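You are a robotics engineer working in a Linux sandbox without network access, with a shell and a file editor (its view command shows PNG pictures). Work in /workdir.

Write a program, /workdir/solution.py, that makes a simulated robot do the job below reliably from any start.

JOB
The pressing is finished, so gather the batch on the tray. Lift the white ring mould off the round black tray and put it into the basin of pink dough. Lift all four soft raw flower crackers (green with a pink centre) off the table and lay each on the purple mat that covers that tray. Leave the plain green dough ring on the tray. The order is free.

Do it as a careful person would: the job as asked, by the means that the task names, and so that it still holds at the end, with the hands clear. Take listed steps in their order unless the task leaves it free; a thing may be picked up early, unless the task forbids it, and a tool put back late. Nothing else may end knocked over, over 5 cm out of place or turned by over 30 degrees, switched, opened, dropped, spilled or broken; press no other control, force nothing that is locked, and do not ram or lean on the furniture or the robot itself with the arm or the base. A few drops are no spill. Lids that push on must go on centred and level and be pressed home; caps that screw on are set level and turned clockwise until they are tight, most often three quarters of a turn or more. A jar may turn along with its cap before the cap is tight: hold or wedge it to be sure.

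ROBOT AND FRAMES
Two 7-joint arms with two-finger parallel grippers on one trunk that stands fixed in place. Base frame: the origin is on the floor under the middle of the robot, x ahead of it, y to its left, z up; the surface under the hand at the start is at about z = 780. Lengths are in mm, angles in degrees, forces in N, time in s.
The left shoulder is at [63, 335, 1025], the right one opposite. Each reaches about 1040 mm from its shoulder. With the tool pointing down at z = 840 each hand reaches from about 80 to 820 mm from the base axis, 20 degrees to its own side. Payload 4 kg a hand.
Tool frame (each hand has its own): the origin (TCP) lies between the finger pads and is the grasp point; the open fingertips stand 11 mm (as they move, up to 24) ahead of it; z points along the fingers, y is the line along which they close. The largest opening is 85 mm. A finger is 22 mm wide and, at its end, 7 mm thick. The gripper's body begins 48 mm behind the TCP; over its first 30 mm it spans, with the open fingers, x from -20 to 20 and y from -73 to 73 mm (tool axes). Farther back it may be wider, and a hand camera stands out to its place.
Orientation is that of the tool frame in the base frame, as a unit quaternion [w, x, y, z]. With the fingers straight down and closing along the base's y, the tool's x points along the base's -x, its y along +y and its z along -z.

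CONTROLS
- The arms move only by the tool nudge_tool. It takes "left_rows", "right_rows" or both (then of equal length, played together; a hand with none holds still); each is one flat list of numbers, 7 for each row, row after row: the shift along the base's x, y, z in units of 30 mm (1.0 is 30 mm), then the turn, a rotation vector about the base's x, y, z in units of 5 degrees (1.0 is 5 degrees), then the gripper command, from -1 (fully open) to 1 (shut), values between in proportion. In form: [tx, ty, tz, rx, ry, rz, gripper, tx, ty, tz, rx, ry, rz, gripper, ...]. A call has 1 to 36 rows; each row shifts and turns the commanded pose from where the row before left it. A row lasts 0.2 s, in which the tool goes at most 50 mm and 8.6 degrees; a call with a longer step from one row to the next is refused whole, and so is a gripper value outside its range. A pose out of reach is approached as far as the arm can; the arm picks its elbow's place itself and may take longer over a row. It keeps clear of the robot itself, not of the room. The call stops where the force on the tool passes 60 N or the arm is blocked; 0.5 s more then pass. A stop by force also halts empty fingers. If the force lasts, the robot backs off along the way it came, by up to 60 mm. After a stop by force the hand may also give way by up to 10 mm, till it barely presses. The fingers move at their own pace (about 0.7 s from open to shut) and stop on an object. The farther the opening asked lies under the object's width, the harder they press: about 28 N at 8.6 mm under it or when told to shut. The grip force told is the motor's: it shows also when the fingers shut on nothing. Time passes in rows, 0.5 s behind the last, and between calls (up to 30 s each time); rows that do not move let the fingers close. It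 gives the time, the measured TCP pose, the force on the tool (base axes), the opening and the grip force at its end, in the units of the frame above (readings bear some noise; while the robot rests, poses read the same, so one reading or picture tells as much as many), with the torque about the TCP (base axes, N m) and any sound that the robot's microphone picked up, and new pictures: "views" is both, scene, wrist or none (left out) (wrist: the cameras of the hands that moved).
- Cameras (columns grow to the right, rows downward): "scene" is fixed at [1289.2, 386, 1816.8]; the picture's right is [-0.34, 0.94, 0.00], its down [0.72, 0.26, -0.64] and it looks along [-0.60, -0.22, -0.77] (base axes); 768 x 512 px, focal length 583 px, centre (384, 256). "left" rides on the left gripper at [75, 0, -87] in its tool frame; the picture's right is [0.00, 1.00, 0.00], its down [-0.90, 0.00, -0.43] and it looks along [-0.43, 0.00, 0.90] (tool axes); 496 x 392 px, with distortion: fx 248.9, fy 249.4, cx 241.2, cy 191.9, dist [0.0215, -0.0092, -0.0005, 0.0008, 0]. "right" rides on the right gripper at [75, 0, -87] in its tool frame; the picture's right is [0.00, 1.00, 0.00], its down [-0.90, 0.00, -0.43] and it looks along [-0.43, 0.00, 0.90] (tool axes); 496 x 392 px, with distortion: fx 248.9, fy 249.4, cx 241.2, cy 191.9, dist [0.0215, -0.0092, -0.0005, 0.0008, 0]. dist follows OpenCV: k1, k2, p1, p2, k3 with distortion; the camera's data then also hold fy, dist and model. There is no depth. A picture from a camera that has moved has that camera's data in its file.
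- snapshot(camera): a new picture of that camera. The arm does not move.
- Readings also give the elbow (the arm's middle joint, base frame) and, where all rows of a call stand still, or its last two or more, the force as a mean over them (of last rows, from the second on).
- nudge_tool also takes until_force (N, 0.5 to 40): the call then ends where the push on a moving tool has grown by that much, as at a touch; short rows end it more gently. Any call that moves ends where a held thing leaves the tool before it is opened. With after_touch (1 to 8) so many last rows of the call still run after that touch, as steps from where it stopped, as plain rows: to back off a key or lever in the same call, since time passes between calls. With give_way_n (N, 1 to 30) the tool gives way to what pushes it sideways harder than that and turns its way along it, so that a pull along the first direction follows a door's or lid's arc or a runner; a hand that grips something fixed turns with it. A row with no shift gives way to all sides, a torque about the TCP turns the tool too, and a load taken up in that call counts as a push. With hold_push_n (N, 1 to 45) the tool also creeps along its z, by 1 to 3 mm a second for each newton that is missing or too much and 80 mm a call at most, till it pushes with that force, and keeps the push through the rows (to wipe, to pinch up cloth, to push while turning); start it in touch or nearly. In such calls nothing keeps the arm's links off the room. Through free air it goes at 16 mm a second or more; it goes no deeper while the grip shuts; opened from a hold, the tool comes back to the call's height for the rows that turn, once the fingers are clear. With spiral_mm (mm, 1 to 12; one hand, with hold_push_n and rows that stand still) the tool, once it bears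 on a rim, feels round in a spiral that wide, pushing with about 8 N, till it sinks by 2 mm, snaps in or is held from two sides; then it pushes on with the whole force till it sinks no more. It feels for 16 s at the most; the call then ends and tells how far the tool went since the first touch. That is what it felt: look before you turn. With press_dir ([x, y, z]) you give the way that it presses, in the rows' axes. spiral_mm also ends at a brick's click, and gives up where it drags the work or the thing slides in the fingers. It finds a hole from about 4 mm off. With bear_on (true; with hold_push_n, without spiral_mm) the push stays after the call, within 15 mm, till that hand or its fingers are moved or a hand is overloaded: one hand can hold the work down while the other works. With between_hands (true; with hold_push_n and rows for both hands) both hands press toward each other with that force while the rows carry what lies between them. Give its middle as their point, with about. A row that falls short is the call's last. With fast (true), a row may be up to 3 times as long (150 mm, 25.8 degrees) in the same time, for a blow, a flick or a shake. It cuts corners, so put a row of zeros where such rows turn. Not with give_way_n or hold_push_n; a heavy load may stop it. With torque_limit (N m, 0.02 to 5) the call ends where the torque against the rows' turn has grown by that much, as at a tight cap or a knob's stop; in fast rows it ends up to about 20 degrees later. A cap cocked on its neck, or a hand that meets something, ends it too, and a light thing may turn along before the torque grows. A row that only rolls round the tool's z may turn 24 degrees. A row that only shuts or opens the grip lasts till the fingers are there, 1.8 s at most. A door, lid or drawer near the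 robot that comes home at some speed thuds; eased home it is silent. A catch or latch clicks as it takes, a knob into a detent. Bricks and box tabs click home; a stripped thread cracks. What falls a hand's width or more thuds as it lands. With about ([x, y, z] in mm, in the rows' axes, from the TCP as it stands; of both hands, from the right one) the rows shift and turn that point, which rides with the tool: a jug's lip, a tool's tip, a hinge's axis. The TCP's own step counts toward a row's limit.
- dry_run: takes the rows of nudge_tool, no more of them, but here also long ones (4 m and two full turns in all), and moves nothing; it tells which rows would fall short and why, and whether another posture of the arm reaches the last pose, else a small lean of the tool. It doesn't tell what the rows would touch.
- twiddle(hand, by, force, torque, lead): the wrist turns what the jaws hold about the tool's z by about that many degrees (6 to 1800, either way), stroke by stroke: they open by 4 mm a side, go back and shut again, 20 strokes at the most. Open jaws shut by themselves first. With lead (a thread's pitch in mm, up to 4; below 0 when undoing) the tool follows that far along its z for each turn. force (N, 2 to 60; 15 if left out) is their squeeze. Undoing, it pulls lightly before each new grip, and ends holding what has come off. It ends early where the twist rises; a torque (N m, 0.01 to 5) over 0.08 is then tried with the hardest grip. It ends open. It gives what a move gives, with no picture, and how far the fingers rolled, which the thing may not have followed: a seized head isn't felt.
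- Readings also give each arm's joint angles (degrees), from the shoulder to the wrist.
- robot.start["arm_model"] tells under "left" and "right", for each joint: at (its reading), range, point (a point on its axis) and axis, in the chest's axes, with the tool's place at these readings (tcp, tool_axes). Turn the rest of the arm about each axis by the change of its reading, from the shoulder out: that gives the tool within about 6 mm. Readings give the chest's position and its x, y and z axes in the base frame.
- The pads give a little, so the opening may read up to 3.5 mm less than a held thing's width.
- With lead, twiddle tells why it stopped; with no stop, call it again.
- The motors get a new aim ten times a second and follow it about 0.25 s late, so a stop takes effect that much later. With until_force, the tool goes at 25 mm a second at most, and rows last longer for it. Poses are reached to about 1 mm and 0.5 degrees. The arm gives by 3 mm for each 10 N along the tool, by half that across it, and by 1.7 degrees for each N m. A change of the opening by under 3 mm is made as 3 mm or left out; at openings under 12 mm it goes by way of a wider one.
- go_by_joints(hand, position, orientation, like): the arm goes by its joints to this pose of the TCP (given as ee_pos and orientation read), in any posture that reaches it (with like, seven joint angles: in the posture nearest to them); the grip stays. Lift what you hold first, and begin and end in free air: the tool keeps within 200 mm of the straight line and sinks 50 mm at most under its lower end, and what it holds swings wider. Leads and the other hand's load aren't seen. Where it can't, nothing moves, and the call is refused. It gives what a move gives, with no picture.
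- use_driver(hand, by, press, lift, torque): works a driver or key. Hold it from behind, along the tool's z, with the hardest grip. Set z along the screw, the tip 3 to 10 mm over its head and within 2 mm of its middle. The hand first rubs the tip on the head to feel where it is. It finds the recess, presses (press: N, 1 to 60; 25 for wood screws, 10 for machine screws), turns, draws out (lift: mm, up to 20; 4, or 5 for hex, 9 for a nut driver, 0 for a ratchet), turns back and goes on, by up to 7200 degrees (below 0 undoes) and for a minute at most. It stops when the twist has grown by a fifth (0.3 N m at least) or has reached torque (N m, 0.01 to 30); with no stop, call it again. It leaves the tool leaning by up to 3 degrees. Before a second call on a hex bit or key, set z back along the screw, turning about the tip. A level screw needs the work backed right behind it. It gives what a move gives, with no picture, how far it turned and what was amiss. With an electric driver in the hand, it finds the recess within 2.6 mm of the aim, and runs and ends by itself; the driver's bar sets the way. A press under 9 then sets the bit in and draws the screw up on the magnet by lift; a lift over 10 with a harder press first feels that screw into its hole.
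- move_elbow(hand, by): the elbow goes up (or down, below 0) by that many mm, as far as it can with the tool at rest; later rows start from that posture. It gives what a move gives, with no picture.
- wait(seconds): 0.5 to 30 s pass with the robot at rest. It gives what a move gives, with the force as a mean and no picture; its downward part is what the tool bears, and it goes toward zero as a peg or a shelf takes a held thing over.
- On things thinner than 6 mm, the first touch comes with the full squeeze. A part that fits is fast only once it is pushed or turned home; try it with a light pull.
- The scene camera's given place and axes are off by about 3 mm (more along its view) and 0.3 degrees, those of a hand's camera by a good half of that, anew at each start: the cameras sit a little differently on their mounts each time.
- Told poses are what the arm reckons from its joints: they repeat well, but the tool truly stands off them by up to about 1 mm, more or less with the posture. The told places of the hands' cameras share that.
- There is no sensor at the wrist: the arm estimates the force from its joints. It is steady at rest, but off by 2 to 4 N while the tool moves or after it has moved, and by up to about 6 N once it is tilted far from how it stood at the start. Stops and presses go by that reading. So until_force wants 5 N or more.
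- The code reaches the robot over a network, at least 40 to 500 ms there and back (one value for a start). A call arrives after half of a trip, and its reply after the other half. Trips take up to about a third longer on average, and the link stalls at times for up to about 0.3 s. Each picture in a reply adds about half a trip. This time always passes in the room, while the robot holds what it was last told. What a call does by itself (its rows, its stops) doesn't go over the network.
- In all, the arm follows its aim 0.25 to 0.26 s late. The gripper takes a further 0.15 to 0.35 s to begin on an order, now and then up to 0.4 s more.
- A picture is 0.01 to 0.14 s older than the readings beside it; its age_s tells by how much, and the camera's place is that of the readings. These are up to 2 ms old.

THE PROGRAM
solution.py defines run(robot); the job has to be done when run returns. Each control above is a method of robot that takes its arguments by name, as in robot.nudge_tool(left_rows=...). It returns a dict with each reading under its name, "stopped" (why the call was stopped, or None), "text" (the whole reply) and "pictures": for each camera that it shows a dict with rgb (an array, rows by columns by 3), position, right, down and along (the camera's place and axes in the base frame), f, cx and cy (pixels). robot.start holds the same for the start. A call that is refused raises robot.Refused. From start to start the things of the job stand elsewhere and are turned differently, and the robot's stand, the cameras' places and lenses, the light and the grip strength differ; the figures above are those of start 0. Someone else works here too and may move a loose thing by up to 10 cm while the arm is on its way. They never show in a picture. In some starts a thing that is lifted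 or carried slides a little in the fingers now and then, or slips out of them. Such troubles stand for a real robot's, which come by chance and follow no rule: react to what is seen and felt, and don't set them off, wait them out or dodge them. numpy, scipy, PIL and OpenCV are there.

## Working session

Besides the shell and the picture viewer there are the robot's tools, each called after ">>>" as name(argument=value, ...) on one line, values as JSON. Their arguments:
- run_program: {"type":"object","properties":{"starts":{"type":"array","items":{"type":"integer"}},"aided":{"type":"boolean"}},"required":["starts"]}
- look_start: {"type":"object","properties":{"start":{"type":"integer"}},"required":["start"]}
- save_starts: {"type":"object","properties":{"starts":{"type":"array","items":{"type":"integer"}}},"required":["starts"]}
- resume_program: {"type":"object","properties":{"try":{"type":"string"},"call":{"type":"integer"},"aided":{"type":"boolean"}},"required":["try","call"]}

Start 0 reads:
time_s: 0.0
left_ee_pos: [457.0, 48.8, 1172.0]
left_orientation: [0.0, 0.0, 1.0, 0.0]
left_wrist_force: [0.0, 0.0, 0.0]
left_ft_torque: [0.0, 0.0, 0.0]
left_width: 85.3
left_gripper_force: 0.0
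left_joint angles: [29.4, 26.2, -11.6, 49.8, 5.2, 104.4, 141.4]
left_elbow: [224.0, 244.2, 1403.0]
right_ee_pos: [400.3, -367.9, 1159.7]
right_orientation: [0.0, 0.0, 1.0, 0.0]
right_wrist_force: [0.0, 0.0, 0.0]
right_ft_torque: [0.0, 0.0, 0.0]
right_width: 85.3
right_gripper_force: 0.0
right_joint angles: [64.0, 19.0, 98.9, 83.3, -19.0, 99.2, -147.8]
right_elbow: [134.0, -206.9, 1421.0]
chest position: [-0.0, -0.0, 1025.0]
chest axes: [[1.0, -0.0002, 0.0], [0.0002, 1.0, 0.0], [0.0, 0.0, 1.0]]
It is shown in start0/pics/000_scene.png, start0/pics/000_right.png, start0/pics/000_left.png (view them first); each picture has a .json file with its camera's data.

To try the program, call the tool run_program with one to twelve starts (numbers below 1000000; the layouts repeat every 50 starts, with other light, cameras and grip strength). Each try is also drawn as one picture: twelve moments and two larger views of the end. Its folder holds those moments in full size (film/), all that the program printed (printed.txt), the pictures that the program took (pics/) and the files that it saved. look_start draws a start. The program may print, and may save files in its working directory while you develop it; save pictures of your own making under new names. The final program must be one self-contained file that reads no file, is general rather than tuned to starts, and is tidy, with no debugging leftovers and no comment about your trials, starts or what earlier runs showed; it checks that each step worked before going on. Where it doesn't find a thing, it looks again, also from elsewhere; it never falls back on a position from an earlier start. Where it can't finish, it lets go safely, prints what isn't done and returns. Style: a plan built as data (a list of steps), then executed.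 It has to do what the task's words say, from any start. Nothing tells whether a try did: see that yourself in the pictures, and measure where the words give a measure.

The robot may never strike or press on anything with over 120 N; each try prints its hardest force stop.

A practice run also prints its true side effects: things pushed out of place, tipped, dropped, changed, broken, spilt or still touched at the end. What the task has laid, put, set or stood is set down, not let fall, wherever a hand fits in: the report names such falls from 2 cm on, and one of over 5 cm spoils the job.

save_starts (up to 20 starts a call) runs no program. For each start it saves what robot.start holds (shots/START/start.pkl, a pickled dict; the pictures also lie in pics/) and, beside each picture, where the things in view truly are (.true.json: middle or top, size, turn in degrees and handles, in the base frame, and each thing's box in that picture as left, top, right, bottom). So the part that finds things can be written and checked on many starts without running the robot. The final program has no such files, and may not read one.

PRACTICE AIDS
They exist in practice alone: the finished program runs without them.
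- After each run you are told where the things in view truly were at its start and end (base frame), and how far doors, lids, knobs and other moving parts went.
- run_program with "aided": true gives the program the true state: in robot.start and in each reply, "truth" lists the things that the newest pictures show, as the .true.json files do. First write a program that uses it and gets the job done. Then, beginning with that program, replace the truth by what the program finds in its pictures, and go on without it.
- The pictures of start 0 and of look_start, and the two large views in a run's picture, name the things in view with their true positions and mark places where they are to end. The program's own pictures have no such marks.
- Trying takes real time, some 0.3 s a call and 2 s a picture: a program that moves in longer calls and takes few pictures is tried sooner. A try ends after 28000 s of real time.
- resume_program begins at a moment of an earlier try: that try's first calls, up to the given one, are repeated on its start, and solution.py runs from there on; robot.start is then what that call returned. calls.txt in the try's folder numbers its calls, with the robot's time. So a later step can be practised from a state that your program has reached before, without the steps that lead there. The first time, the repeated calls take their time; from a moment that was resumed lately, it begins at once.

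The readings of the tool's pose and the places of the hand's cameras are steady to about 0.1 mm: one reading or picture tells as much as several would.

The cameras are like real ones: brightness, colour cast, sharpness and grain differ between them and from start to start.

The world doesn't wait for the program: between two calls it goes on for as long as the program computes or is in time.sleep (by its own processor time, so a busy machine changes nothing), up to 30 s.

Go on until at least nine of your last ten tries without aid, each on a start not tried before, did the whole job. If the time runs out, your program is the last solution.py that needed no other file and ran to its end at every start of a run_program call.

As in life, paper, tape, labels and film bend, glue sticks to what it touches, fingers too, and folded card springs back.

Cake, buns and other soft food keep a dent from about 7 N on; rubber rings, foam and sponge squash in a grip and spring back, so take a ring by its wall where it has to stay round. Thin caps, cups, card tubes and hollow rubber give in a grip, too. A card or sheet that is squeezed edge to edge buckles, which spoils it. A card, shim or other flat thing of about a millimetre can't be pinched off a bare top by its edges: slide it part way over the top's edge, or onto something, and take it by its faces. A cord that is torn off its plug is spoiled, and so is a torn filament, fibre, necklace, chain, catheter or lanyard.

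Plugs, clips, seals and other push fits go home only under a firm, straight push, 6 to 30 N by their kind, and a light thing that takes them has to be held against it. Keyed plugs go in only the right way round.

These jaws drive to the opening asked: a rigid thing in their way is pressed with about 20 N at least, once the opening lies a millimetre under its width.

```bash
cd /workdir; ls -laR . | head -50; cat start0/pics/*.json; nproc; free -g; python3 -V
```

```text
.:
total 16
drwxr-xr-x  4 agent agent 4096 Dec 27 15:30 .
drwxr-xr-x 22 root  root  4096 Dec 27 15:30 ..
drwxr-xr-x  2 agent agent 4096 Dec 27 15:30 pics
drwxr-xr-x  3 agent agent 4096 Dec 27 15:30 start0

./pics:
total 8
drwxr-xr-x 2 agent agent 4096 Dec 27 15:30 .
drwxr-xr-x 4 agent agent 4096 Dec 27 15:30 ..

./start0:
total 12
drwxr-xr-x 3 agent agent 4096 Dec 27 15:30 .
drwxr-xr-x 4 agent agent 4096 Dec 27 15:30 ..
drwxr-xr-x 2 agent agent 4096 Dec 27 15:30 pics

./start0/pics:
total 1272
drwxr-xr-x 2 agent agent   4096 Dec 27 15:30 .
drwxr-xr-x 3 agent agent   4096 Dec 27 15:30 ..
-rw-r--r-- 1 agent agent    270 Jan  1  1970 000_left.json
-rw-r--r-- 1 agent agent 293167 Jan  1  1970 000_left.png
-rw-r--r-- 1 agent agent    274 Jan  1  1970 000_right.json
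-rw-r--r-- 1 agent agent 322610 Jan  1  1970 000_right.png
-rw-r--r-- 1 agent agent    196 Jan  1  1970 000_scene.json
-rw-r--r-- 1 agent agent 659973 Jan  1  1970 000_scene.png
{"position": [383.0, 48.9, 1258.8], "right": [0.001, 1.0, 0.0002], "down": [0.9033, -0.001, 0.4289], "along": [0.4289, -0.0002, -0.9033], "f": 248.9, "cx": 241.2, "cy": 191.9, "fy": 249.4, "dist": [0.0215, -0.0092, -0.0005, 0.0008, 0], "model": "radial", "age_s": 0.053}{"position": [325.3, -367.8, 1247.7], "right": [0.0018, 1.0, 0.0001], "down": [0.9032, -0.0017, 0.4292], "along": [0.4292, -0.0007, -0.9032], "f": 248.9, "cx": 241.2, "cy": 191.9, "fy": 249.4, "dist": [0.0215, -0.0092, -0.0005, 0.0008, 0], "model": "radial", "age_s": 0.041}{"position": [1289.2, 386.0, 1816.8], "right": [-0.337, 0.9415, 0.0], "down": [0.7232, 0.2588, -0.6403], "along": [-0.6029, -0.2158, -0.7681], "f": 583.4, "cx": 384.0, "cy": 256.0, "age_s": 0.115}2
               total        used        free      shared  buff/cache   available
Mem:               3           0           3           0           0           3
Swap:              0           0           0
Python 3.13.15
```

View /workdir/start0/pics/000_scene.png

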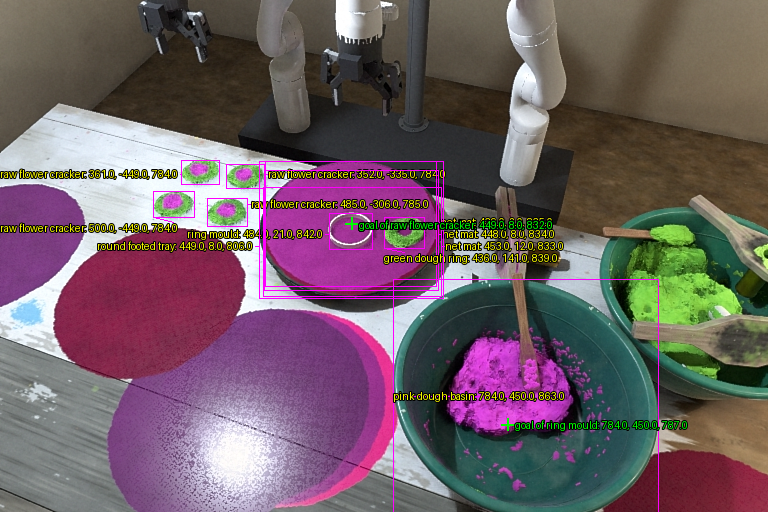

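View /workdir/start0/pics/000_right.png

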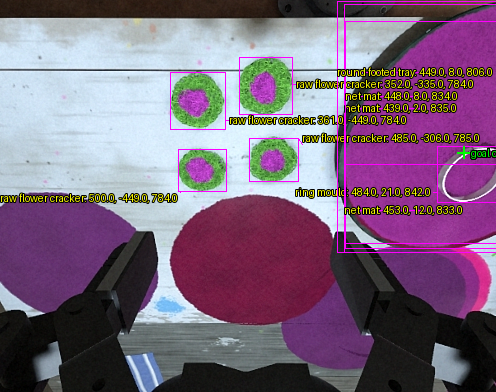

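View /workdir/start0/pics/000_left.png

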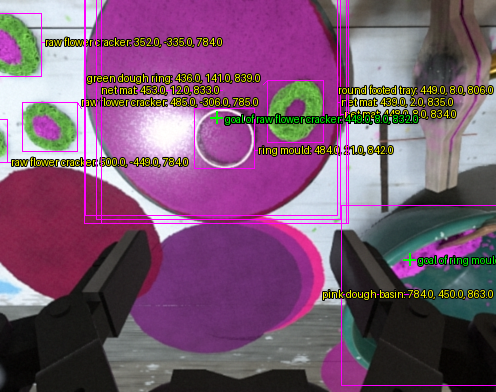

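>>> save_starts(starts=[0,1,2,3,4,5,6,7,8,9,10,11,12,13,14,15,16,17,18,19])

```text
shots/0: start.pkl, pics/000_scene.true.json, pics/000_right.true.json, pics/000_left.true.json
shots/1: start.pkl, pics/000_scene.true.json, pics/000_right.true.json, pics/000_left.true.json
shots/2: start.pkl, pics/000_scene.true.json, pics/000_right.true.json, pics/000_left.true.json
shots/3: start.pkl, pics/000_scene.true.json, pics/000_right.true.json, pics/000_left.true.json
shots/4: start.pkl, pics/000_scene.true.json, pics/000_right.true.json, pics/000_left.true.json
shots/5: start.pkl, pics/000_scene.true.json, pics/000_right.true.json, pics/000_left.true.json
shots/6: start.pkl, pics/000_scene.true.json, pics/000_right.true.json, pics/000_left.true.json
shots/7: start.pkl, pics/000_scene.true.json, pics/000_right.true.json, pics/000_left.true.json
shots/8: start.pkl, pics/000_scene.true.json, pics/000_right.true.json, pics/000_left.true.json
shots/9: start.pkl, pics/000_scene.true.json, pics/000_right.true.json, pics/000_left.true.json
shots/10: start.pkl, pics/000_scene.true.json, pics/000_right.true.json, pics/000_left.true.json
shots/11: start.pkl, pics/000_scene.true.json, pics/000_right.true.json, pics/000_left.true.json
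shots/12: start.pkl, pics/000_scene.true.json, pics/000_right.true.json, pics/000_left.true.json
shots/13: start.pkl, pics/000_scene.true.json, pics/000_right.true.json, pics/000_left.true.json
shots/14: start.pkl, pics/000_scene.true.json, pics/000_right.true.json, pics/000_left.true.json
shots/15: start.pkl, pics/000_scene.true.json, pics/000_right.true.json, pics/000_left.true.json
shots/16: start.pkl, pics/000_scene.true.json, pics/000_right.true.json, pics/000_left.true.json
shots/17: start.pkl, pics/000_scene.true.json, pics/000_right.true.json, pics/000_left.true.json
shots/18: start.pkl, pics/000_scene.true.json, pics/000_right.true.json, pics/000_left.true.json
shots/19: start.pkl, pics/000_scene.true.json, pics/000_right.true.json, pics/000_left.true.json
```

>>> look_start(start=1)

```text
time_s: 0.0
left_ee_pos: [456.0, 53.7, 1160.7]
left_orientation: [-0.001, 0.001, 1.0, 0.0]
left_wrist_force: [0.0, 0.0, 0.0]
left_ft_torque: [0.0, 0.0, 0.0]
left_width: 85.3
left_gripper_force: 0.0
left_joint angles: [30.5, 25.0, -8.1, 53.6, 3.5, 101.7, 142.9]
left_elbow: [214.9, 244.9, 1407.0]
right_ee_pos: [452.5, -385.5, 1136.7]
right_orientation: [0.001, 0.001, 1.0, 0.0]
right_wrist_force: [0.0, 0.0, 0.0]
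right_ft_torque: [0.0, 0.0, 0.0]
right_width: 85.3
right_gripper_force: 0.1
right_joint angles: [42.7, 20.1, 75.3, 78.9, -19.5, 95.5, -150.3]
right_elbow: [177.2, -235.2, 1418.2]
chest position: [0.1, -0.0, 1024.8]
chest axes: [[1.0, 0.0, 0.0], [0.0, 1.0, 0.0], [0.0, 0.0, 1.0]]
pictures: runs/002_start1/pics/000_scene.png, runs/002_start1/pics/000_right.png, runs/002_start1/pics/000_left.png
```

```bash
cd /workdir; ls shots/0 shots/0/pics; cat shots/0/pics/000_scene.true.json; echo; python3 -c "
import pickle
d=pickle.load(open('shots/0/start.pkl','rb'))
for k,v in d.items():
    if k=='pictures':
        for c,p in v.items(): print(c,{a:(b if a!='rgb' else b.shape) for a,b in p.items()})
    else: print(k,':',v)
"
```

```text
shots/0:
pics
start.pkl

shots/0/pics:
000_left.json
000_left.png
000_left.true.json
000_right.json
000_right.png
000_right.true.json
000_scene.json
000_scene.png
000_scene.true.json
{"time_s": 0.0, "things": [{"name": "ring mould", "centre": [484.0, 21.0, 842.0], "size": [98.0, 96.0, 18.0], "yaw": 107.0, "tilt": 0, "foot_top_z": [833.0, 851.0], "box": [329, 213, 372, 249]}, {"name": "pink dough basin", "centre": [784.0, 450.0, 863.0], "size": [428.0, 428.0, 166.0], "yaw": -90.0, "tilt": 0, "foot_top_z": [780.0, 946.0], "box": [393, 279, 658, 512]}, {"name": "raw flower cracker", "centre": [352.0, -335.0, 784.0], "corners": [[382.0, -355.0, 781.0], [375.0, -297.0, 781.0], [313.0, -319.0, 785.0], [321.0, -360.0, 782.0]], "top_z": 792.0, "box": [226, 164, 264, 188]}, {"name": "round tray top", "top": [449.0, 8.0, 832.0], "size": [260.0, 260.0], "yaw": -90.0}, {"name": "raw flower cracker", "centre": [361.0, -449.0, 784.0], "corners": [[403.0, -430.0, 785.0], [359.0, -411.0, 784.0], [330.0, -452.0, 784.0], [382.0, -491.0, 784.0]], "top_z": 793.0, "box":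 [181, 160, 219, 184]}, {"name": "raw flower cracker", "centre": [485.0, -306.0, 785.0], "corners": [[520.0, -301.0, 781.0], [480.0, -270.0, 784.0], [440.0, -308.0, 784.0], [479.0, -350.0, 784.0]], "top_z": 792.0, "box": [207, 198, 247, 226]}, {"name": "raw flower cracker", "centre": [500.0, -449.0, 784.0], "corners": [[531.0, -480.0, 784.0], [527.0, -420.0, 784.0], [464.0, -430.0, 781.0], [472.0, -482.0, 784.0]], "top_z": 793.0, "box": [153, 191, 194, 217]}, {"name": "net mat", "centre": [439.0, 2.0, 835.0], "corners": [[636.0, -16.0, 835.0], [458.0, 198.0, 835.0], [247.0, 39.0, 835.0], [403.0, -191.0, 835.0]], "top_z": 836.0, "own_corners": [[301.0, 143.0, 835.0], [301.0, -135.0, 835.0], [561.0, -152.0, 835.0], [578.0, 141.0, 835.0]], "lies_open": 1.0, "box": [265, 161, 436, 286]}, {"name": "net mat", "centre": [448.0, 8.0, 834.0], "corners": [[645.0, 30.0, 834.0], [426.0, 205.0, 834.0], [251.0, -14.0, 834.0], [470.0, -190.0, 834.0]], "top_z": 834.0, "own_corners": [[318.0, 157.0, 834.0], [296.0, -124.0, 834.0], [578.0, -142.0, 834.0], [583.0, 154.0, 834.0]], "lies_open": 1.0, "box": [264, 170, 438, 290]}, {"name": "net mat", "centre": [453.0, 12.0, 833.0], "corners": [[619.0, -105.0, 833.0], [585.0, 166.0, 833.0], [297.0, 145.0, 833.0], [320.0, -144.0, 833.0]], "top_z": 833.0, "own_corners": [[311.0, 158.0, 833.0], [320.0, -144.0, 833.0], [595.0, -134.0, 833.0], [585.0, 166.0, 833.0]], "lies_open": 1.0, "box": [263, 187, 441, 296]}, {"name": "green dough ring", "centre": [436.0, 141.0, 839.0], "corners": [[476.0, 115.0, 839.0], [455.0, 175.0, 837.0], [402.0, 151.0, 840.0], [430.0, 97.0, 837.0]], "top_z": 845.0, "box": [384, 217, 424, 248]}, {"name": "round footed tray", "centre": [449.0, 8.0, 806.0], "size": [419.0, 419.0, 52.0], "yaw": -90.0, "tilt": 0, "foot_top_z":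 [780.0, 832.0], "box": [259, 161, 443, 298]}]}
stopped : None
text : time_s: 0.0
left_ee_pos: [457.0, 48.8, 1172.0]
left_orientation: [0.0, 0.0, 1.0, 0.0]
left_wrist_force: [0.0, 0.0, 0.0]
left_ft_torque: [0.0, 0.0, 0.0]
left_width: 85.3
left_gripper_force: 0.0
left_joint angles: [29.4, 26.2, -11.6, 49.8, 5.2, 104.4, 141.4]
left_elbow: [224.0, 244.2, 1403.0]
right_ee_pos: [400.3, -367.9, 1159.7]
right_orientation: [0.0, 0.0, 1.0, 0.0]
right_wrist_force: [0.0, 0.0, 0.0]
right_ft_torque: [0.0, 0.0, 0.0]
right_width: 85.3
right_gripper_force: 0.0
right_joint angles: [64.0, 19.0, 98.9, 83.3, -19.0, 99.2, -147.8]
right_elbow: [134.0, -206.9, 1421.0]
chest position: [-0.0, -0.0, 1025.0]
chest axes: [[1.0, -0.0002, 0.0], [0.0002, 1.0, 0.0], [0.0, 0.0, 1.0]]
time_s : 0.0
left_ee_pos : [457.0, 48.8, 1172.0]
left_orientation : [0.0, 0.0, 1.0, 0.0]
left_wrist_force : [0.0, 0.0, 0.0]
left_ft_torque : [0.0, 0.0, 0.0]
left_width : 85.3
left_gripper_force : 0.0
left_joint angles : [29.4, 26.2, -11.6, 49.8, 5.2, 104.4, 141.4]
left_elbow : [224.0, 244.2, 1403.0]
right_ee_pos : [400.3, -367.9, 1159.7]
right_orientation : [0.0, 0.0, 1.0, 0.0]
right_wrist_force : [0.0, 0.0, 0.0]
right_ft_torque : [0.0, 0.0, 0.0]
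right_width : 85.3
right_gripper_force : 0.0
right_joint angles : [64.0, 19.0, 98.9, 83.3, -19.0, 99.2, -147.8]
right_elbow : [134.0, -206.9, 1421.0]
chest position : [-0.0, -0.0, 1025.0]
chest axes : [[1.0, -0.0002, 0.0], [0.0002, 1.0, 0.0], [0.0, 0.0, 1.0]]
scene {'position': array([1289.2,  386. , 1816.8]), 'right': array([-0.337 ,  0.9415,  0.    ]), 'down': array([ 0.7232,  0.2588, -0.6403]), 'along': array([-0.6029, -0.2158, -0.7681]), 'f': 583.4, 'cx': 384.0, 'cy': 256.0, 'age_s': 0.115, 'rgb': (512, 768, 3)}
right {'position': array([ 325.3, -367.8, 1247.7]), 'right': array([1.8e-03, 1.0e+00, 1.0e-04]), 'down': array([ 0.9032, -0.0017,  0.4292]), 'along': array([ 4.292e-01, -7.000e-04, -9.032e-01]), 'f': 248.9, 'cx': 241.2, 'cy': 191.9, 'fy': 249.4, 'dist': array([ 0.0215, -0.0092, -0.0005,  0.0008,  0.    ]), 'model': 'radial', 'age_s': 0.041, 'rgb': (392, 496, 3)}
left {'position': array([ 383. ,   48.9, 1258.8]), 'right': array([1.e-03, 1.e+00, 2.e-04]), 'down': array([ 0.9033, -0.001 ,  0.4289]), 'along': array([ 4.289e-01, -2.000e-04, -9.033e-01]), 'f': 248.9, 'cx': 241.2, 'cy': 191.9, 'fy': 249.4, 'dist': array([ 0.0215, -0.0092, -0.0005,  0.0008,  0.    ]), 'model': 'radial', 'age_s': 0.053, 'rgb': (392, 496, 3)}
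arm_model : {'left': {'at': [29.43, 26.2, -11.63, 49.84, 5.24, 104.38, 141.41], 'range': [[-175.0, 175.0], [-126.0, 126.0], [-175.0, 175.0], [2.0, 145.0], [-175.0, 175.0], [-117.0, 117.0], [-175.0, 175.0]], 'point': [[60.0, 330.0, -128.4], [62.6, 334.7, 0.0], [146.7, 294.6, 188.8], [223.5, 244.1, 378.1], [377.2, 113.3, 430.4], [457.4, 49.2, 456.7], [457.2, 49.0, 289.2]], 'axis': [[0.0, 0.0, -1.0], [0.4913, 0.871, 0.0], [0.3845, -0.2169, 0.8973], [0.6388, 0.7642, -0.089], [0.7573, -0.6041, 0.2482], [0.6237, 0.7816, -0.0005], [-0.0005, -0.0002, -1.0]], 'slides': [False, False, False, False, False, False, False], 'tcp': [457.1, 49.0, 147.2], 'tool_axes': [[-1.0, -0.0001, 0.0005], [-0.0001, 1.0, -0.0002], [-0.0005, -0.0002, -1.0]]}, 'right': {'at': [63.96, 18.98, 98.89, 83.25, -18.99, 99.24, -147.77], 'range': [[-175.0, 175.0], [-126.0, 126.0], [-175.0, 175.0], [2.0, 145.0], [-175.0, 175.0], [-117.0, 117.0], [-175.0, 175.0]], 'point': [[60.0, -330.0, -128.4], [64.8, -332.4, 0.0], [100.6, -273.7, 198.9], [134.1, -207.3, 395.8], [311.6, -312.2, 427.3], [400.1, -367.8, 444.4], [400.2, -367.8, 276.9]], 'axis': [[0.0, 0.0, 1.0], [-0.8985, 0.4391, 0.0], [-0.1428, -0.2922, -0.9456], [0.549, 0.7716, -0.3213], [-0.8346, 0.5268, -0.161], [0.5338, 0.8456, -0.0002], [-0.0002, 0.0004, 1.0]], 'slides': [False, False, False, False, False, False, False], 'tcp': [400.2, -367.8, 134.9], 'tool_axes': [[-1.0, 0.0005, -0.0002], [0.0005, 1.0, -0.0004], [0.0002, -0.0004, -1.0]]}}
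```

```bash
cd /workdir; mkdir -p v; python3 -c "
from PIL import Image
for g in range(0,20,6):
    W=Image.new('RGB',(768*2,512*3))
    for i in range(6):
        if g+i<20: W.paste(Image.open(f'shots/{g+i}/pics/000_scene.png'),((i%2)*768,(i//2)*512))
    W.save(f'v/scenes{g}.png')
"
```

```text
(no output)
```

View /workdir/v/scenes0.png

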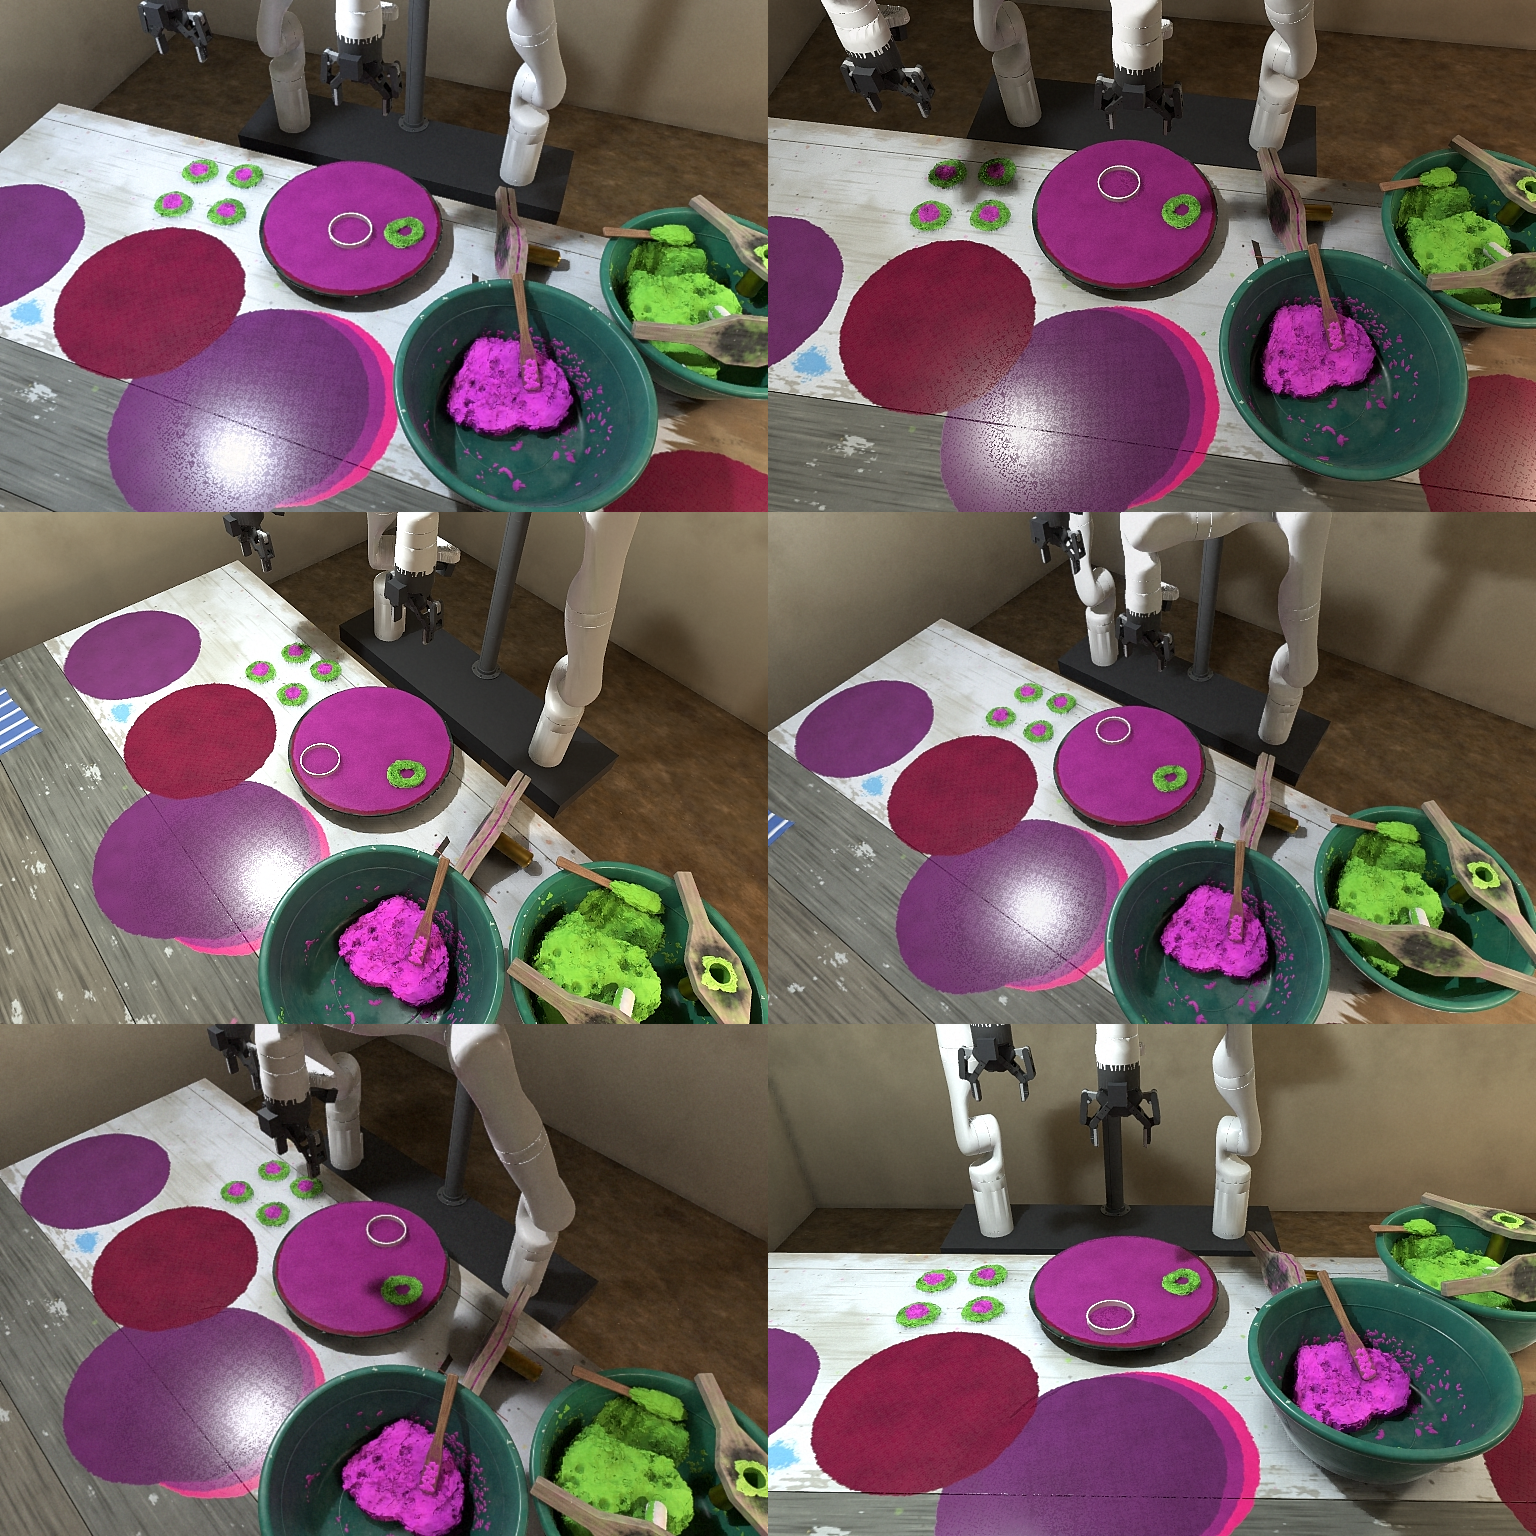

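```bash
cd /workdir; python3 -c "
import json,pickle
for s in range(20):
    T={}
    for c in ['scene','left','right']:
        for t in json.load(open(f'shots/{s}/pics/000_{c}.true.json'))['things']:
            T[(t['name'],tuple(t.get('centre',t.get('top'))))]=t
    d=pickle.load(open(f'shots/{s}/start.pkl','rb'))
    print(s,'cam',d['pictures']['scene']['position'],d['pictures']['scene']['f'],d['left_ee_pos'],d['right_ee_pos'],d['pictures']['left']['f'],d['pictures']['left']['rgb'].shape)
    for n in sorted(set(k[0] for k in T)):
        print('   ',n,[ (k[1],T[k].get('yaw')) if 'yaw' in T[k] else k[1] for k in T if k[0]==n])
"
```

```text
0 cam [1289.2  386.  1816.8] 583.4 [457.0, 48.8, 1172.0] [400.3, -367.9, 1159.7] 248.9 (392, 496, 3)
    green dough ring [(436.0, 141.0, 839.0)]
    net mat [(439.0, 2.0, 835.0), (448.0, 8.0, 834.0), (453.0, 12.0, 833.0)]
    pink dough basin [((784.0, 450.0, 863.0), -90.0)]
    raw flower cracker [(352.0, -335.0, 784.0), (361.0, -449.0, 784.0), (485.0, -306.0, 785.0), (500.0, -449.0, 784.0)]
    ring mould [((484.0, 21.0, 842.0), 107.0)]
    round footed tray [((449.0, 8.0, 806.0), -90.0)]
    round tray top [((449.0, 8.0, 832.0), -90.0)]
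1 cam [1169.1  172.8 1888.6] 577.8 [456.0, 53.7, 1160.7] [452.5, -385.5, 1136.7] 248.9 (392, 496, 3)
    green dough ring [(386.0, 142.0, 839.0)]
    net mat [(403.0, 12.0, 833.0), (398.0, 8.0, 834.0), (390.0, 3.0, 835.0), (705.0, -340.0, 781.0)]
    pink dough basin [((733.0, 450.0, 863.0), -90.0)]
    raw flower cracker [(302.0, -335.0, 784.0), (311.0, -449.0, 784.0), (435.0, -306.0, 785.0), (450.0, -449.0, 784.0)]
    ring mould [((341.0, -15.0, 844.0), -146.0)]
    round footed tray [((399.0, 8.0, 806.0), -90.0)]
    round tray top [((399.0, 8.0, 832.0), -90.0)]
2 cam [ 961.7  716.1 1873. ] 524.5 [364.1, 95.0, 1183.0] [444.7, -380.0, 1136.1] 248.9 (392, 496, 3)
    green dough ring [(436.0, 192.0, 839.0)]
    net mat [(440.0, 53.0, 835.0), (448.0, 58.0, 834.0), (453.0, 62.0, 833.0)]
    pink dough basin [((783.0, 500.0, 863.0), -90.0)]
    raw flower cracker [(352.0, -285.0, 784.0), (361.0, -399.0, 784.0), (485.0, -256.0, 785.0), (500.0, -399.0, 784.0)]
    ring mould [((581.0, 23.0, 842.0), 110.0)]
    round footed tray [((449.0, 58.0, 806.0), -90.0)]
    round tray top [((449.0, 58.0, 832.0), -90.0)]
3 cam [1092.1  556.4 1873.6] 476.2 [371.3, 62.1, 1136.5] [292.9, -236.4, 1242.2] 248.9 (392, 496, 3)
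    green dough ring [(436.0, 192.0, 839.0)]
    net mat [(440.0, 53.0, 835.0), (448.0, 58.0, 834.0), (453.0, 62.0, 833.0)]
    pink dough basin [((784.0, 500.0, 863.0), -90.0)]
    raw flower cracker [(352.0, -285.0, 784.0), (361.0, -399.0, 784.0), (485.0, -256.0, 785.0), (500.0, -399.0, 784.0)]
    ring mould [((394.0, -36.0, 842.0), -111.0)]
    round footed tray [((449.0, 58.0, 806.0), -90.0)]
    round tray top [((449.0, 58.0, 832.0), -90.0)]
4 cam [ 893.1  694.5 1824.9] 544.8 [459.1, 21.8, 1180.5] [355.7, -290.7, 1165.3] 248.9 (392, 496, 3)
    green dough ring [(336.0, 192.0, 839.0)]
    net mat [(348.0, 58.0, 834.0), (353.0, 62.0, 833.0), (340.0, 53.0, 835.0)]
    pink dough basin [((684.0, 500.0, 863.0), -90.0)]
    raw flower cracker [(252.0, -285.0, 784.0), (261.0, -399.0, 784.0), (385.0, -256.0, 785.0), (400.0, -399.0, 784.0)]
    ring mould [((244.0, 35.0, 842.0), 169.0)]
    round footed tray [((349.0, 58.0, 806.0), -90.0)]
    round tray top [((349.0, 58.0, 832.0), -90.0)]
5 cam [1515.3  141.5 1614.3] 595.3 [455.8, 61.7, 1174.4] [325.7, -188.2, 1216.1] 248.9 (392, 496, 3)
    green dough ring [(437.0, 192.0, 839.0)]
    net mat [(440.0, 53.0, 836.0), (448.0, 58.0, 834.0), (453.0, 62.0, 833.0)]
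    pink dough basin [((784.0, 500.0, 863.0), -90.0)]
    raw flower cracker [(352.0, -285.0, 784.0), (361.0, -399.0, 784.0), (485.0, -256.0, 785.0), (500.0, -399.0, 784.0)]
    ring mould [((579.0, 37.0, 844.0), -111.0)]
    round footed tray [((449.0, 58.0, 806.0), -90.0)]
    round tray top [((449.0, 58.0, 832.0), -90.0)]
6 cam [1071.8 -617.5 1654. ] 540.1 [369.5, 69.3, 1136.0] [298.8, -228.4, 1232.4] 248.9 (392, 496, 3)
    green dough ring [(436.0, 192.0, 839.0)]
    net mat [(440.0, 53.0, 836.0), (448.0, 58.0, 834.0), (453.0, 62.0, 833.0)]
    pink dough basin [((784.0, 500.0, 863.0), -90.0)]
    raw flower cracker [(352.0, -285.0, 784.0), (361.0, -399.0, 784.0), (485.0, -256.0, 785.0), (500.0, -399.0, 784.0)]
    ring mould [((540.0, -31.0, 844.0), -5.0)]
    round footed tray [((449.0, 58.0, 806.0), -90.0)]
    round tray top [((449.0, 58.0, 832.0), -90.0)]
7 cam [1409.1   53.1 1622.6] 571.0 [370.7, 61.9, 1169.2] [312.7, -208.9, 1216.8] 248.9 (392, 496, 3)
    green dough ring [(386.0, 192.0, 839.0)]
    net mat [(390.0, 53.0, 835.0), (398.0, 58.0, 834.0), (403.0, 62.0, 833.0)]
    pink dough basin [((734.0, 500.0, 863.0), -90.0)]
    raw flower cracker [(302.0, -285.0, 784.0), (311.0, -399.0, 784.0), (435.0, -256.0, 785.0), (450.0, -399.0, 784.0)]
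    ring mould [((331.0, 29.0, 842.0), 68.0)]
    round footed tray [((399.0, 58.0, 806.0), -90.0)]
    round tray top [((399.0, 58.0, 832.0), -90.0)]
8 cam [1217.1  608.4 1699.4] 594.7 [372.9, 51.1, 1193.4] [401.6, -456.2, 1172.5] 248.9 (392, 496, 3)
    green dough ring [(386.0, 142.0, 839.0)]
    net mat [(390.0, 3.0, 835.0), (398.0, 8.0, 834.0), (403.0, 12.0, 833.0)]
    pink dough basin [((734.0, 450.0, 863.0), -90.0)]
    raw flower cracker [(302.0, -335.0, 784.0), (311.0, -449.0, 784.0), (435.0, -306.0, 785.0), (450.0, -449.0, 784.0)]
    ring mould [((378.0, -79.0, 842.0), 174.0)]
    round footed tray [((399.0, 8.0, 806.0), -90.0)]
    round tray top [((399.0, 8.0, 832.0), -90.0)]
9 cam [1156.3 -192.2 1896.4] 561.9 [372.1, 53.3, 1160.4] [328.7, -321.0, 1188.6] 248.9 (392, 496, 3)
    green dough ring [(436.0, 142.0, 839.0)]
    net mat [(441.0, 3.0, 835.0), (448.0, 8.0, 834.0), (453.0, 12.0, 833.0)]
    pink dough basin [((784.0, 450.0, 863.0), -90.0)]
    raw flower cracker [(352.0, -335.0, 784.0), (361.0, -449.0, 784.0), (485.0, -306.0, 785.0), (500.0, -449.0, 784.0)]
    ring mould [((399.0, -71.0, 842.0), 134.0)]
    round footed tray [((449.0, 8.0, 806.0), -90.0)]
    round tray top [((449.0, 8.0, 832.0), -90.0)]
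10 cam [ 797.2  947.  1584.8] 536.7 [457.4, 43.6, 1206.8] [412.7, -354.0, 1136.2] 248.9 (392, 496, 3)
    green dough ring [(436.0, 92.0, 839.0)]
    net mat [(440.0, -47.0, 836.0), (448.0, -42.0, 834.0), (453.0, -38.0, 833.0)]
    pink dough basin [((784.0, 400.0, 863.0), -90.0)]
    raw flower cracker [(352.0, -385.0, 784.0), (361.0, -499.0, 784.0), (485.0, -356.0, 785.0), (500.0, -499.0, 784.0)]
    ring mould [((437.0, -82.0, 843.0), -90.0)]
    round footed tray [((449.0, -42.0, 806.0), -90.0)]
    round tray top [((449.0, -42.0, 832.0), -90.0)]
11 cam [1019.  -611.  1663.9] 538.3 [368.7, 75.2, 1160.1] [390.7, -241.9, 1186.7] 248.9 (392, 496, 3)
    green dough ring [(386.0, 192.0, 839.0)]
    net mat [(390.0, 53.0, 835.0), (398.0, 58.0, 834.0), (403.0, 62.0, 833.0)]
    pink dough basin [((733.0, 500.0, 863.0), -90.0)]
    raw flower cracker [(302.0, -285.0, 784.0), (311.0, -399.0, 784.0), (435.0, -256.0, 785.0), (450.0, -399.0, 784.0)]
    ring mould [((448.0, 57.0, 842.0), -66.0)]
    round footed tray [((399.0, 58.0, 806.0), -90.0)]
    round tray top [((399.0, 58.0, 832.0), -90.0)]
12 cam [ 774.1 1067.  1540.9] 538.4 [458.7, 37.4, 1212.0] [319.5, -198.8, 1193.2] 248.9 (392, 496, 3)
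    green dough ring [(386.0, 192.0, 839.0)]
    net mat [(390.0, 53.0, 835.0), (398.0, 58.0, 834.0), (403.0, 62.0, 833.0)]
    pink dough basin [((733.0, 500.0, 863.0), -90.0)]
    raw flower cracker [(302.0, -285.0, 784.0), (311.0, -399.0, 784.0), (435.0, -256.0, 785.0), (450.0, -399.0, 784.0)]
    ring mould [((458.0, 11.0, 842.0), -94.0)]
    round footed tray [((399.0, 58.0, 806.0), -90.0)]
    round tray top [((399.0, 58.0, 832.0), -90.0)]
13 cam [1307.6  -97.1 1764.2] 562.9 [456.0, -53.0, 1182.7] [431.0, -419.8, 1136.8] 248.9 (392, 496, 3)
    green dough ring [(386.0, 92.0, 839.0)]
    net mat [(398.0, -42.0, 834.0), (390.0, -47.0, 835.0), (403.0, -38.0, 833.0)]
    pink dough basin [((734.0, 400.0, 863.0), -90.0)]
    raw flower cracker [(302.0, -385.0, 784.0), (311.0, -499.0, 784.0), (435.0, -356.0, 785.0), (450.0, -499.0, 784.0)]
    ring mould [((339.0, -122.0, 843.0), 83.0)]
    round footed tray [((399.0, -42.0, 806.0), -90.0)]
    round tray top [((399.0, -42.0, 832.0), -90.0)]
14 cam [1162.   736.9 2157. ] 703.4 [375.8, -0.5, 1135.9] [363.9, -280.9, 1187.0] 248.9 (392, 496, 3)
    green dough ring [(386.0, 142.0, 839.0)]
    net mat [(390.0, 3.0, 835.0), (398.0, 8.0, 834.0), (403.0, 12.0, 833.0)]
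    pink dough basin [((734.0, 450.0, 863.0), -90.0)]
    raw flower cracker [(302.0, -335.0, 784.0), (311.0, -449.0, 784.0), (435.0, -306.0, 785.0), (450.0, -449.0, 784.0)]
    ring mould [((447.0, -8.0, 842.0), -64.0)]
    round footed tray [((399.0, 8.0, 806.0), -90.0)]
    round tray top [((399.0, 8.0, 832.0), -90.0)]
15 cam [ 920.  -508.8 1845.2] 494.5 [543.6, 22.9, 1136.0] [375.7, -392.6, 1179.4] 248.9 (392, 496, 3)
    green dough ring [(386.0, 142.0, 839.0)]
    net mat [(403.0, 12.0, 833.0), (398.0, 8.0, 834.0), (390.0, 3.0, 835.0)]
    pink dough basin [((734.0, 450.0, 863.0), -90.0)]
    raw flower cracker [(302.0, -335.0, 784.0), (311.0, -449.0, 784.0), (435.0, -306.0, 785.0), (450.0, -449.0, 784.0)]
    ring mould [((360.0, -49.0, 843.0), 18.0)]
    round footed tray [((399.0, 8.0, 806.0), -90.0)]
    round tray top [((399.0, 8.0, 832.0), -90.0)]
16 cam [1255.2  317.2 1836.7] 595.1 [457.7, 45.9, 1217.0] [348.3, -299.7, 1172.0] 248.9 (392, 496, 3)
    green dough ring [(386.0, 192.0, 839.0)]
    net mat [(390.0, 53.0, 835.0), (398.0, 58.0, 834.0), (403.0, 62.0, 833.0)]
    pink dough basin [((734.0, 500.0, 863.0), -90.0)]
    raw flower cracker [(302.0, -285.0, 784.0), (311.0, -399.0, 784.0), (435.0, -256.0, 785.0), (450.0, -399.0, 784.0)]
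    ring mould [((449.0, -6.0, 844.0), 160.0)]
    round footed tray [((399.0, 58.0, 806.0), -90.0)]
    round tray top [((399.0, 58.0, 832.0), -90.0)]
17 cam [ 764.8  960.2 1702.5] 485.2 [458.6, 43.3, 1184.4] [425.2, -338.7, 1135.9] 248.9 (392, 496, 3)
    green dough ring [(386.0, 192.0, 839.0)]
    net mat [(398.0, 58.0, 834.0), (390.0, 53.0, 835.0), (403.0, 62.0, 833.0)]
    pink dough basin [((734.0, 500.0, 863.0), -90.0)]
    raw flower cracker [(302.0, -285.0, 784.0), (311.0, -399.0, 784.0), (435.0, -256.0, 785.0), (450.0, -399.0, 784.0)]
    ring mould [((510.0, 9.0, 842.0), 75.0)]
    round footed tray [((399.0, 58.0, 806.0), -90.0)]
    round tray top [((399.0, 58.0, 832.0), -90.0)]
18 cam [ 771.  -609.  1798.4] 428.9 [459.8, 3.9, 1203.3] [347.0, -302.0, 1162.6] 248.9 (392, 496, 3)
    green dough ring [(386.0, 142.0, 839.0)]
    net mat [(390.0, 3.0, 836.0), (398.0, 8.0, 834.0), (403.0, 12.0, 833.0)]
    pink dough basin [((734.0, 450.0, 863.0), -90.0)]
    raw flower cracker [(302.0, -335.0, 784.0), (311.0, -449.0, 784.0), (435.0, -306.0, 785.0), (450.0, -449.0, 784.0)]
    ring mould [((299.0, -42.0, 844.0), 28.0)]
    round footed tray [((399.0, 8.0, 806.0), -90.0)]
    round tray top [((399.0, 8.0, 832.0), -90.0)]
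19 cam [ 905.2  614.6 1900.5] 508.4 [375.9, -16.2, 1136.3] [338.8, -310.3, 1206.5] 248.9 (392, 496, 3)
    green dough ring [(386.0, 142.0, 839.0)]
    net mat [(390.0, 3.0, 835.0), (398.0, 8.0, 834.0), (403.0, 12.0, 833.0)]
    pink dough basin [((734.0, 450.0, 863.0), -90.0)]
    raw flower cracker [(302.0, -335.0, 784.0), (311.0, -449.0, 784.0), (435.0, -306.0, 785.0), (450.0, -449.0, 784.0)]
    ring mould [((372.0, -21.0, 843.0), -127.0)]
    round footed tray [((399.0, 8.0, 806.0), -90.0)]
    round tray top [((399.0, 8.0, 832.0), -90.0)]
```

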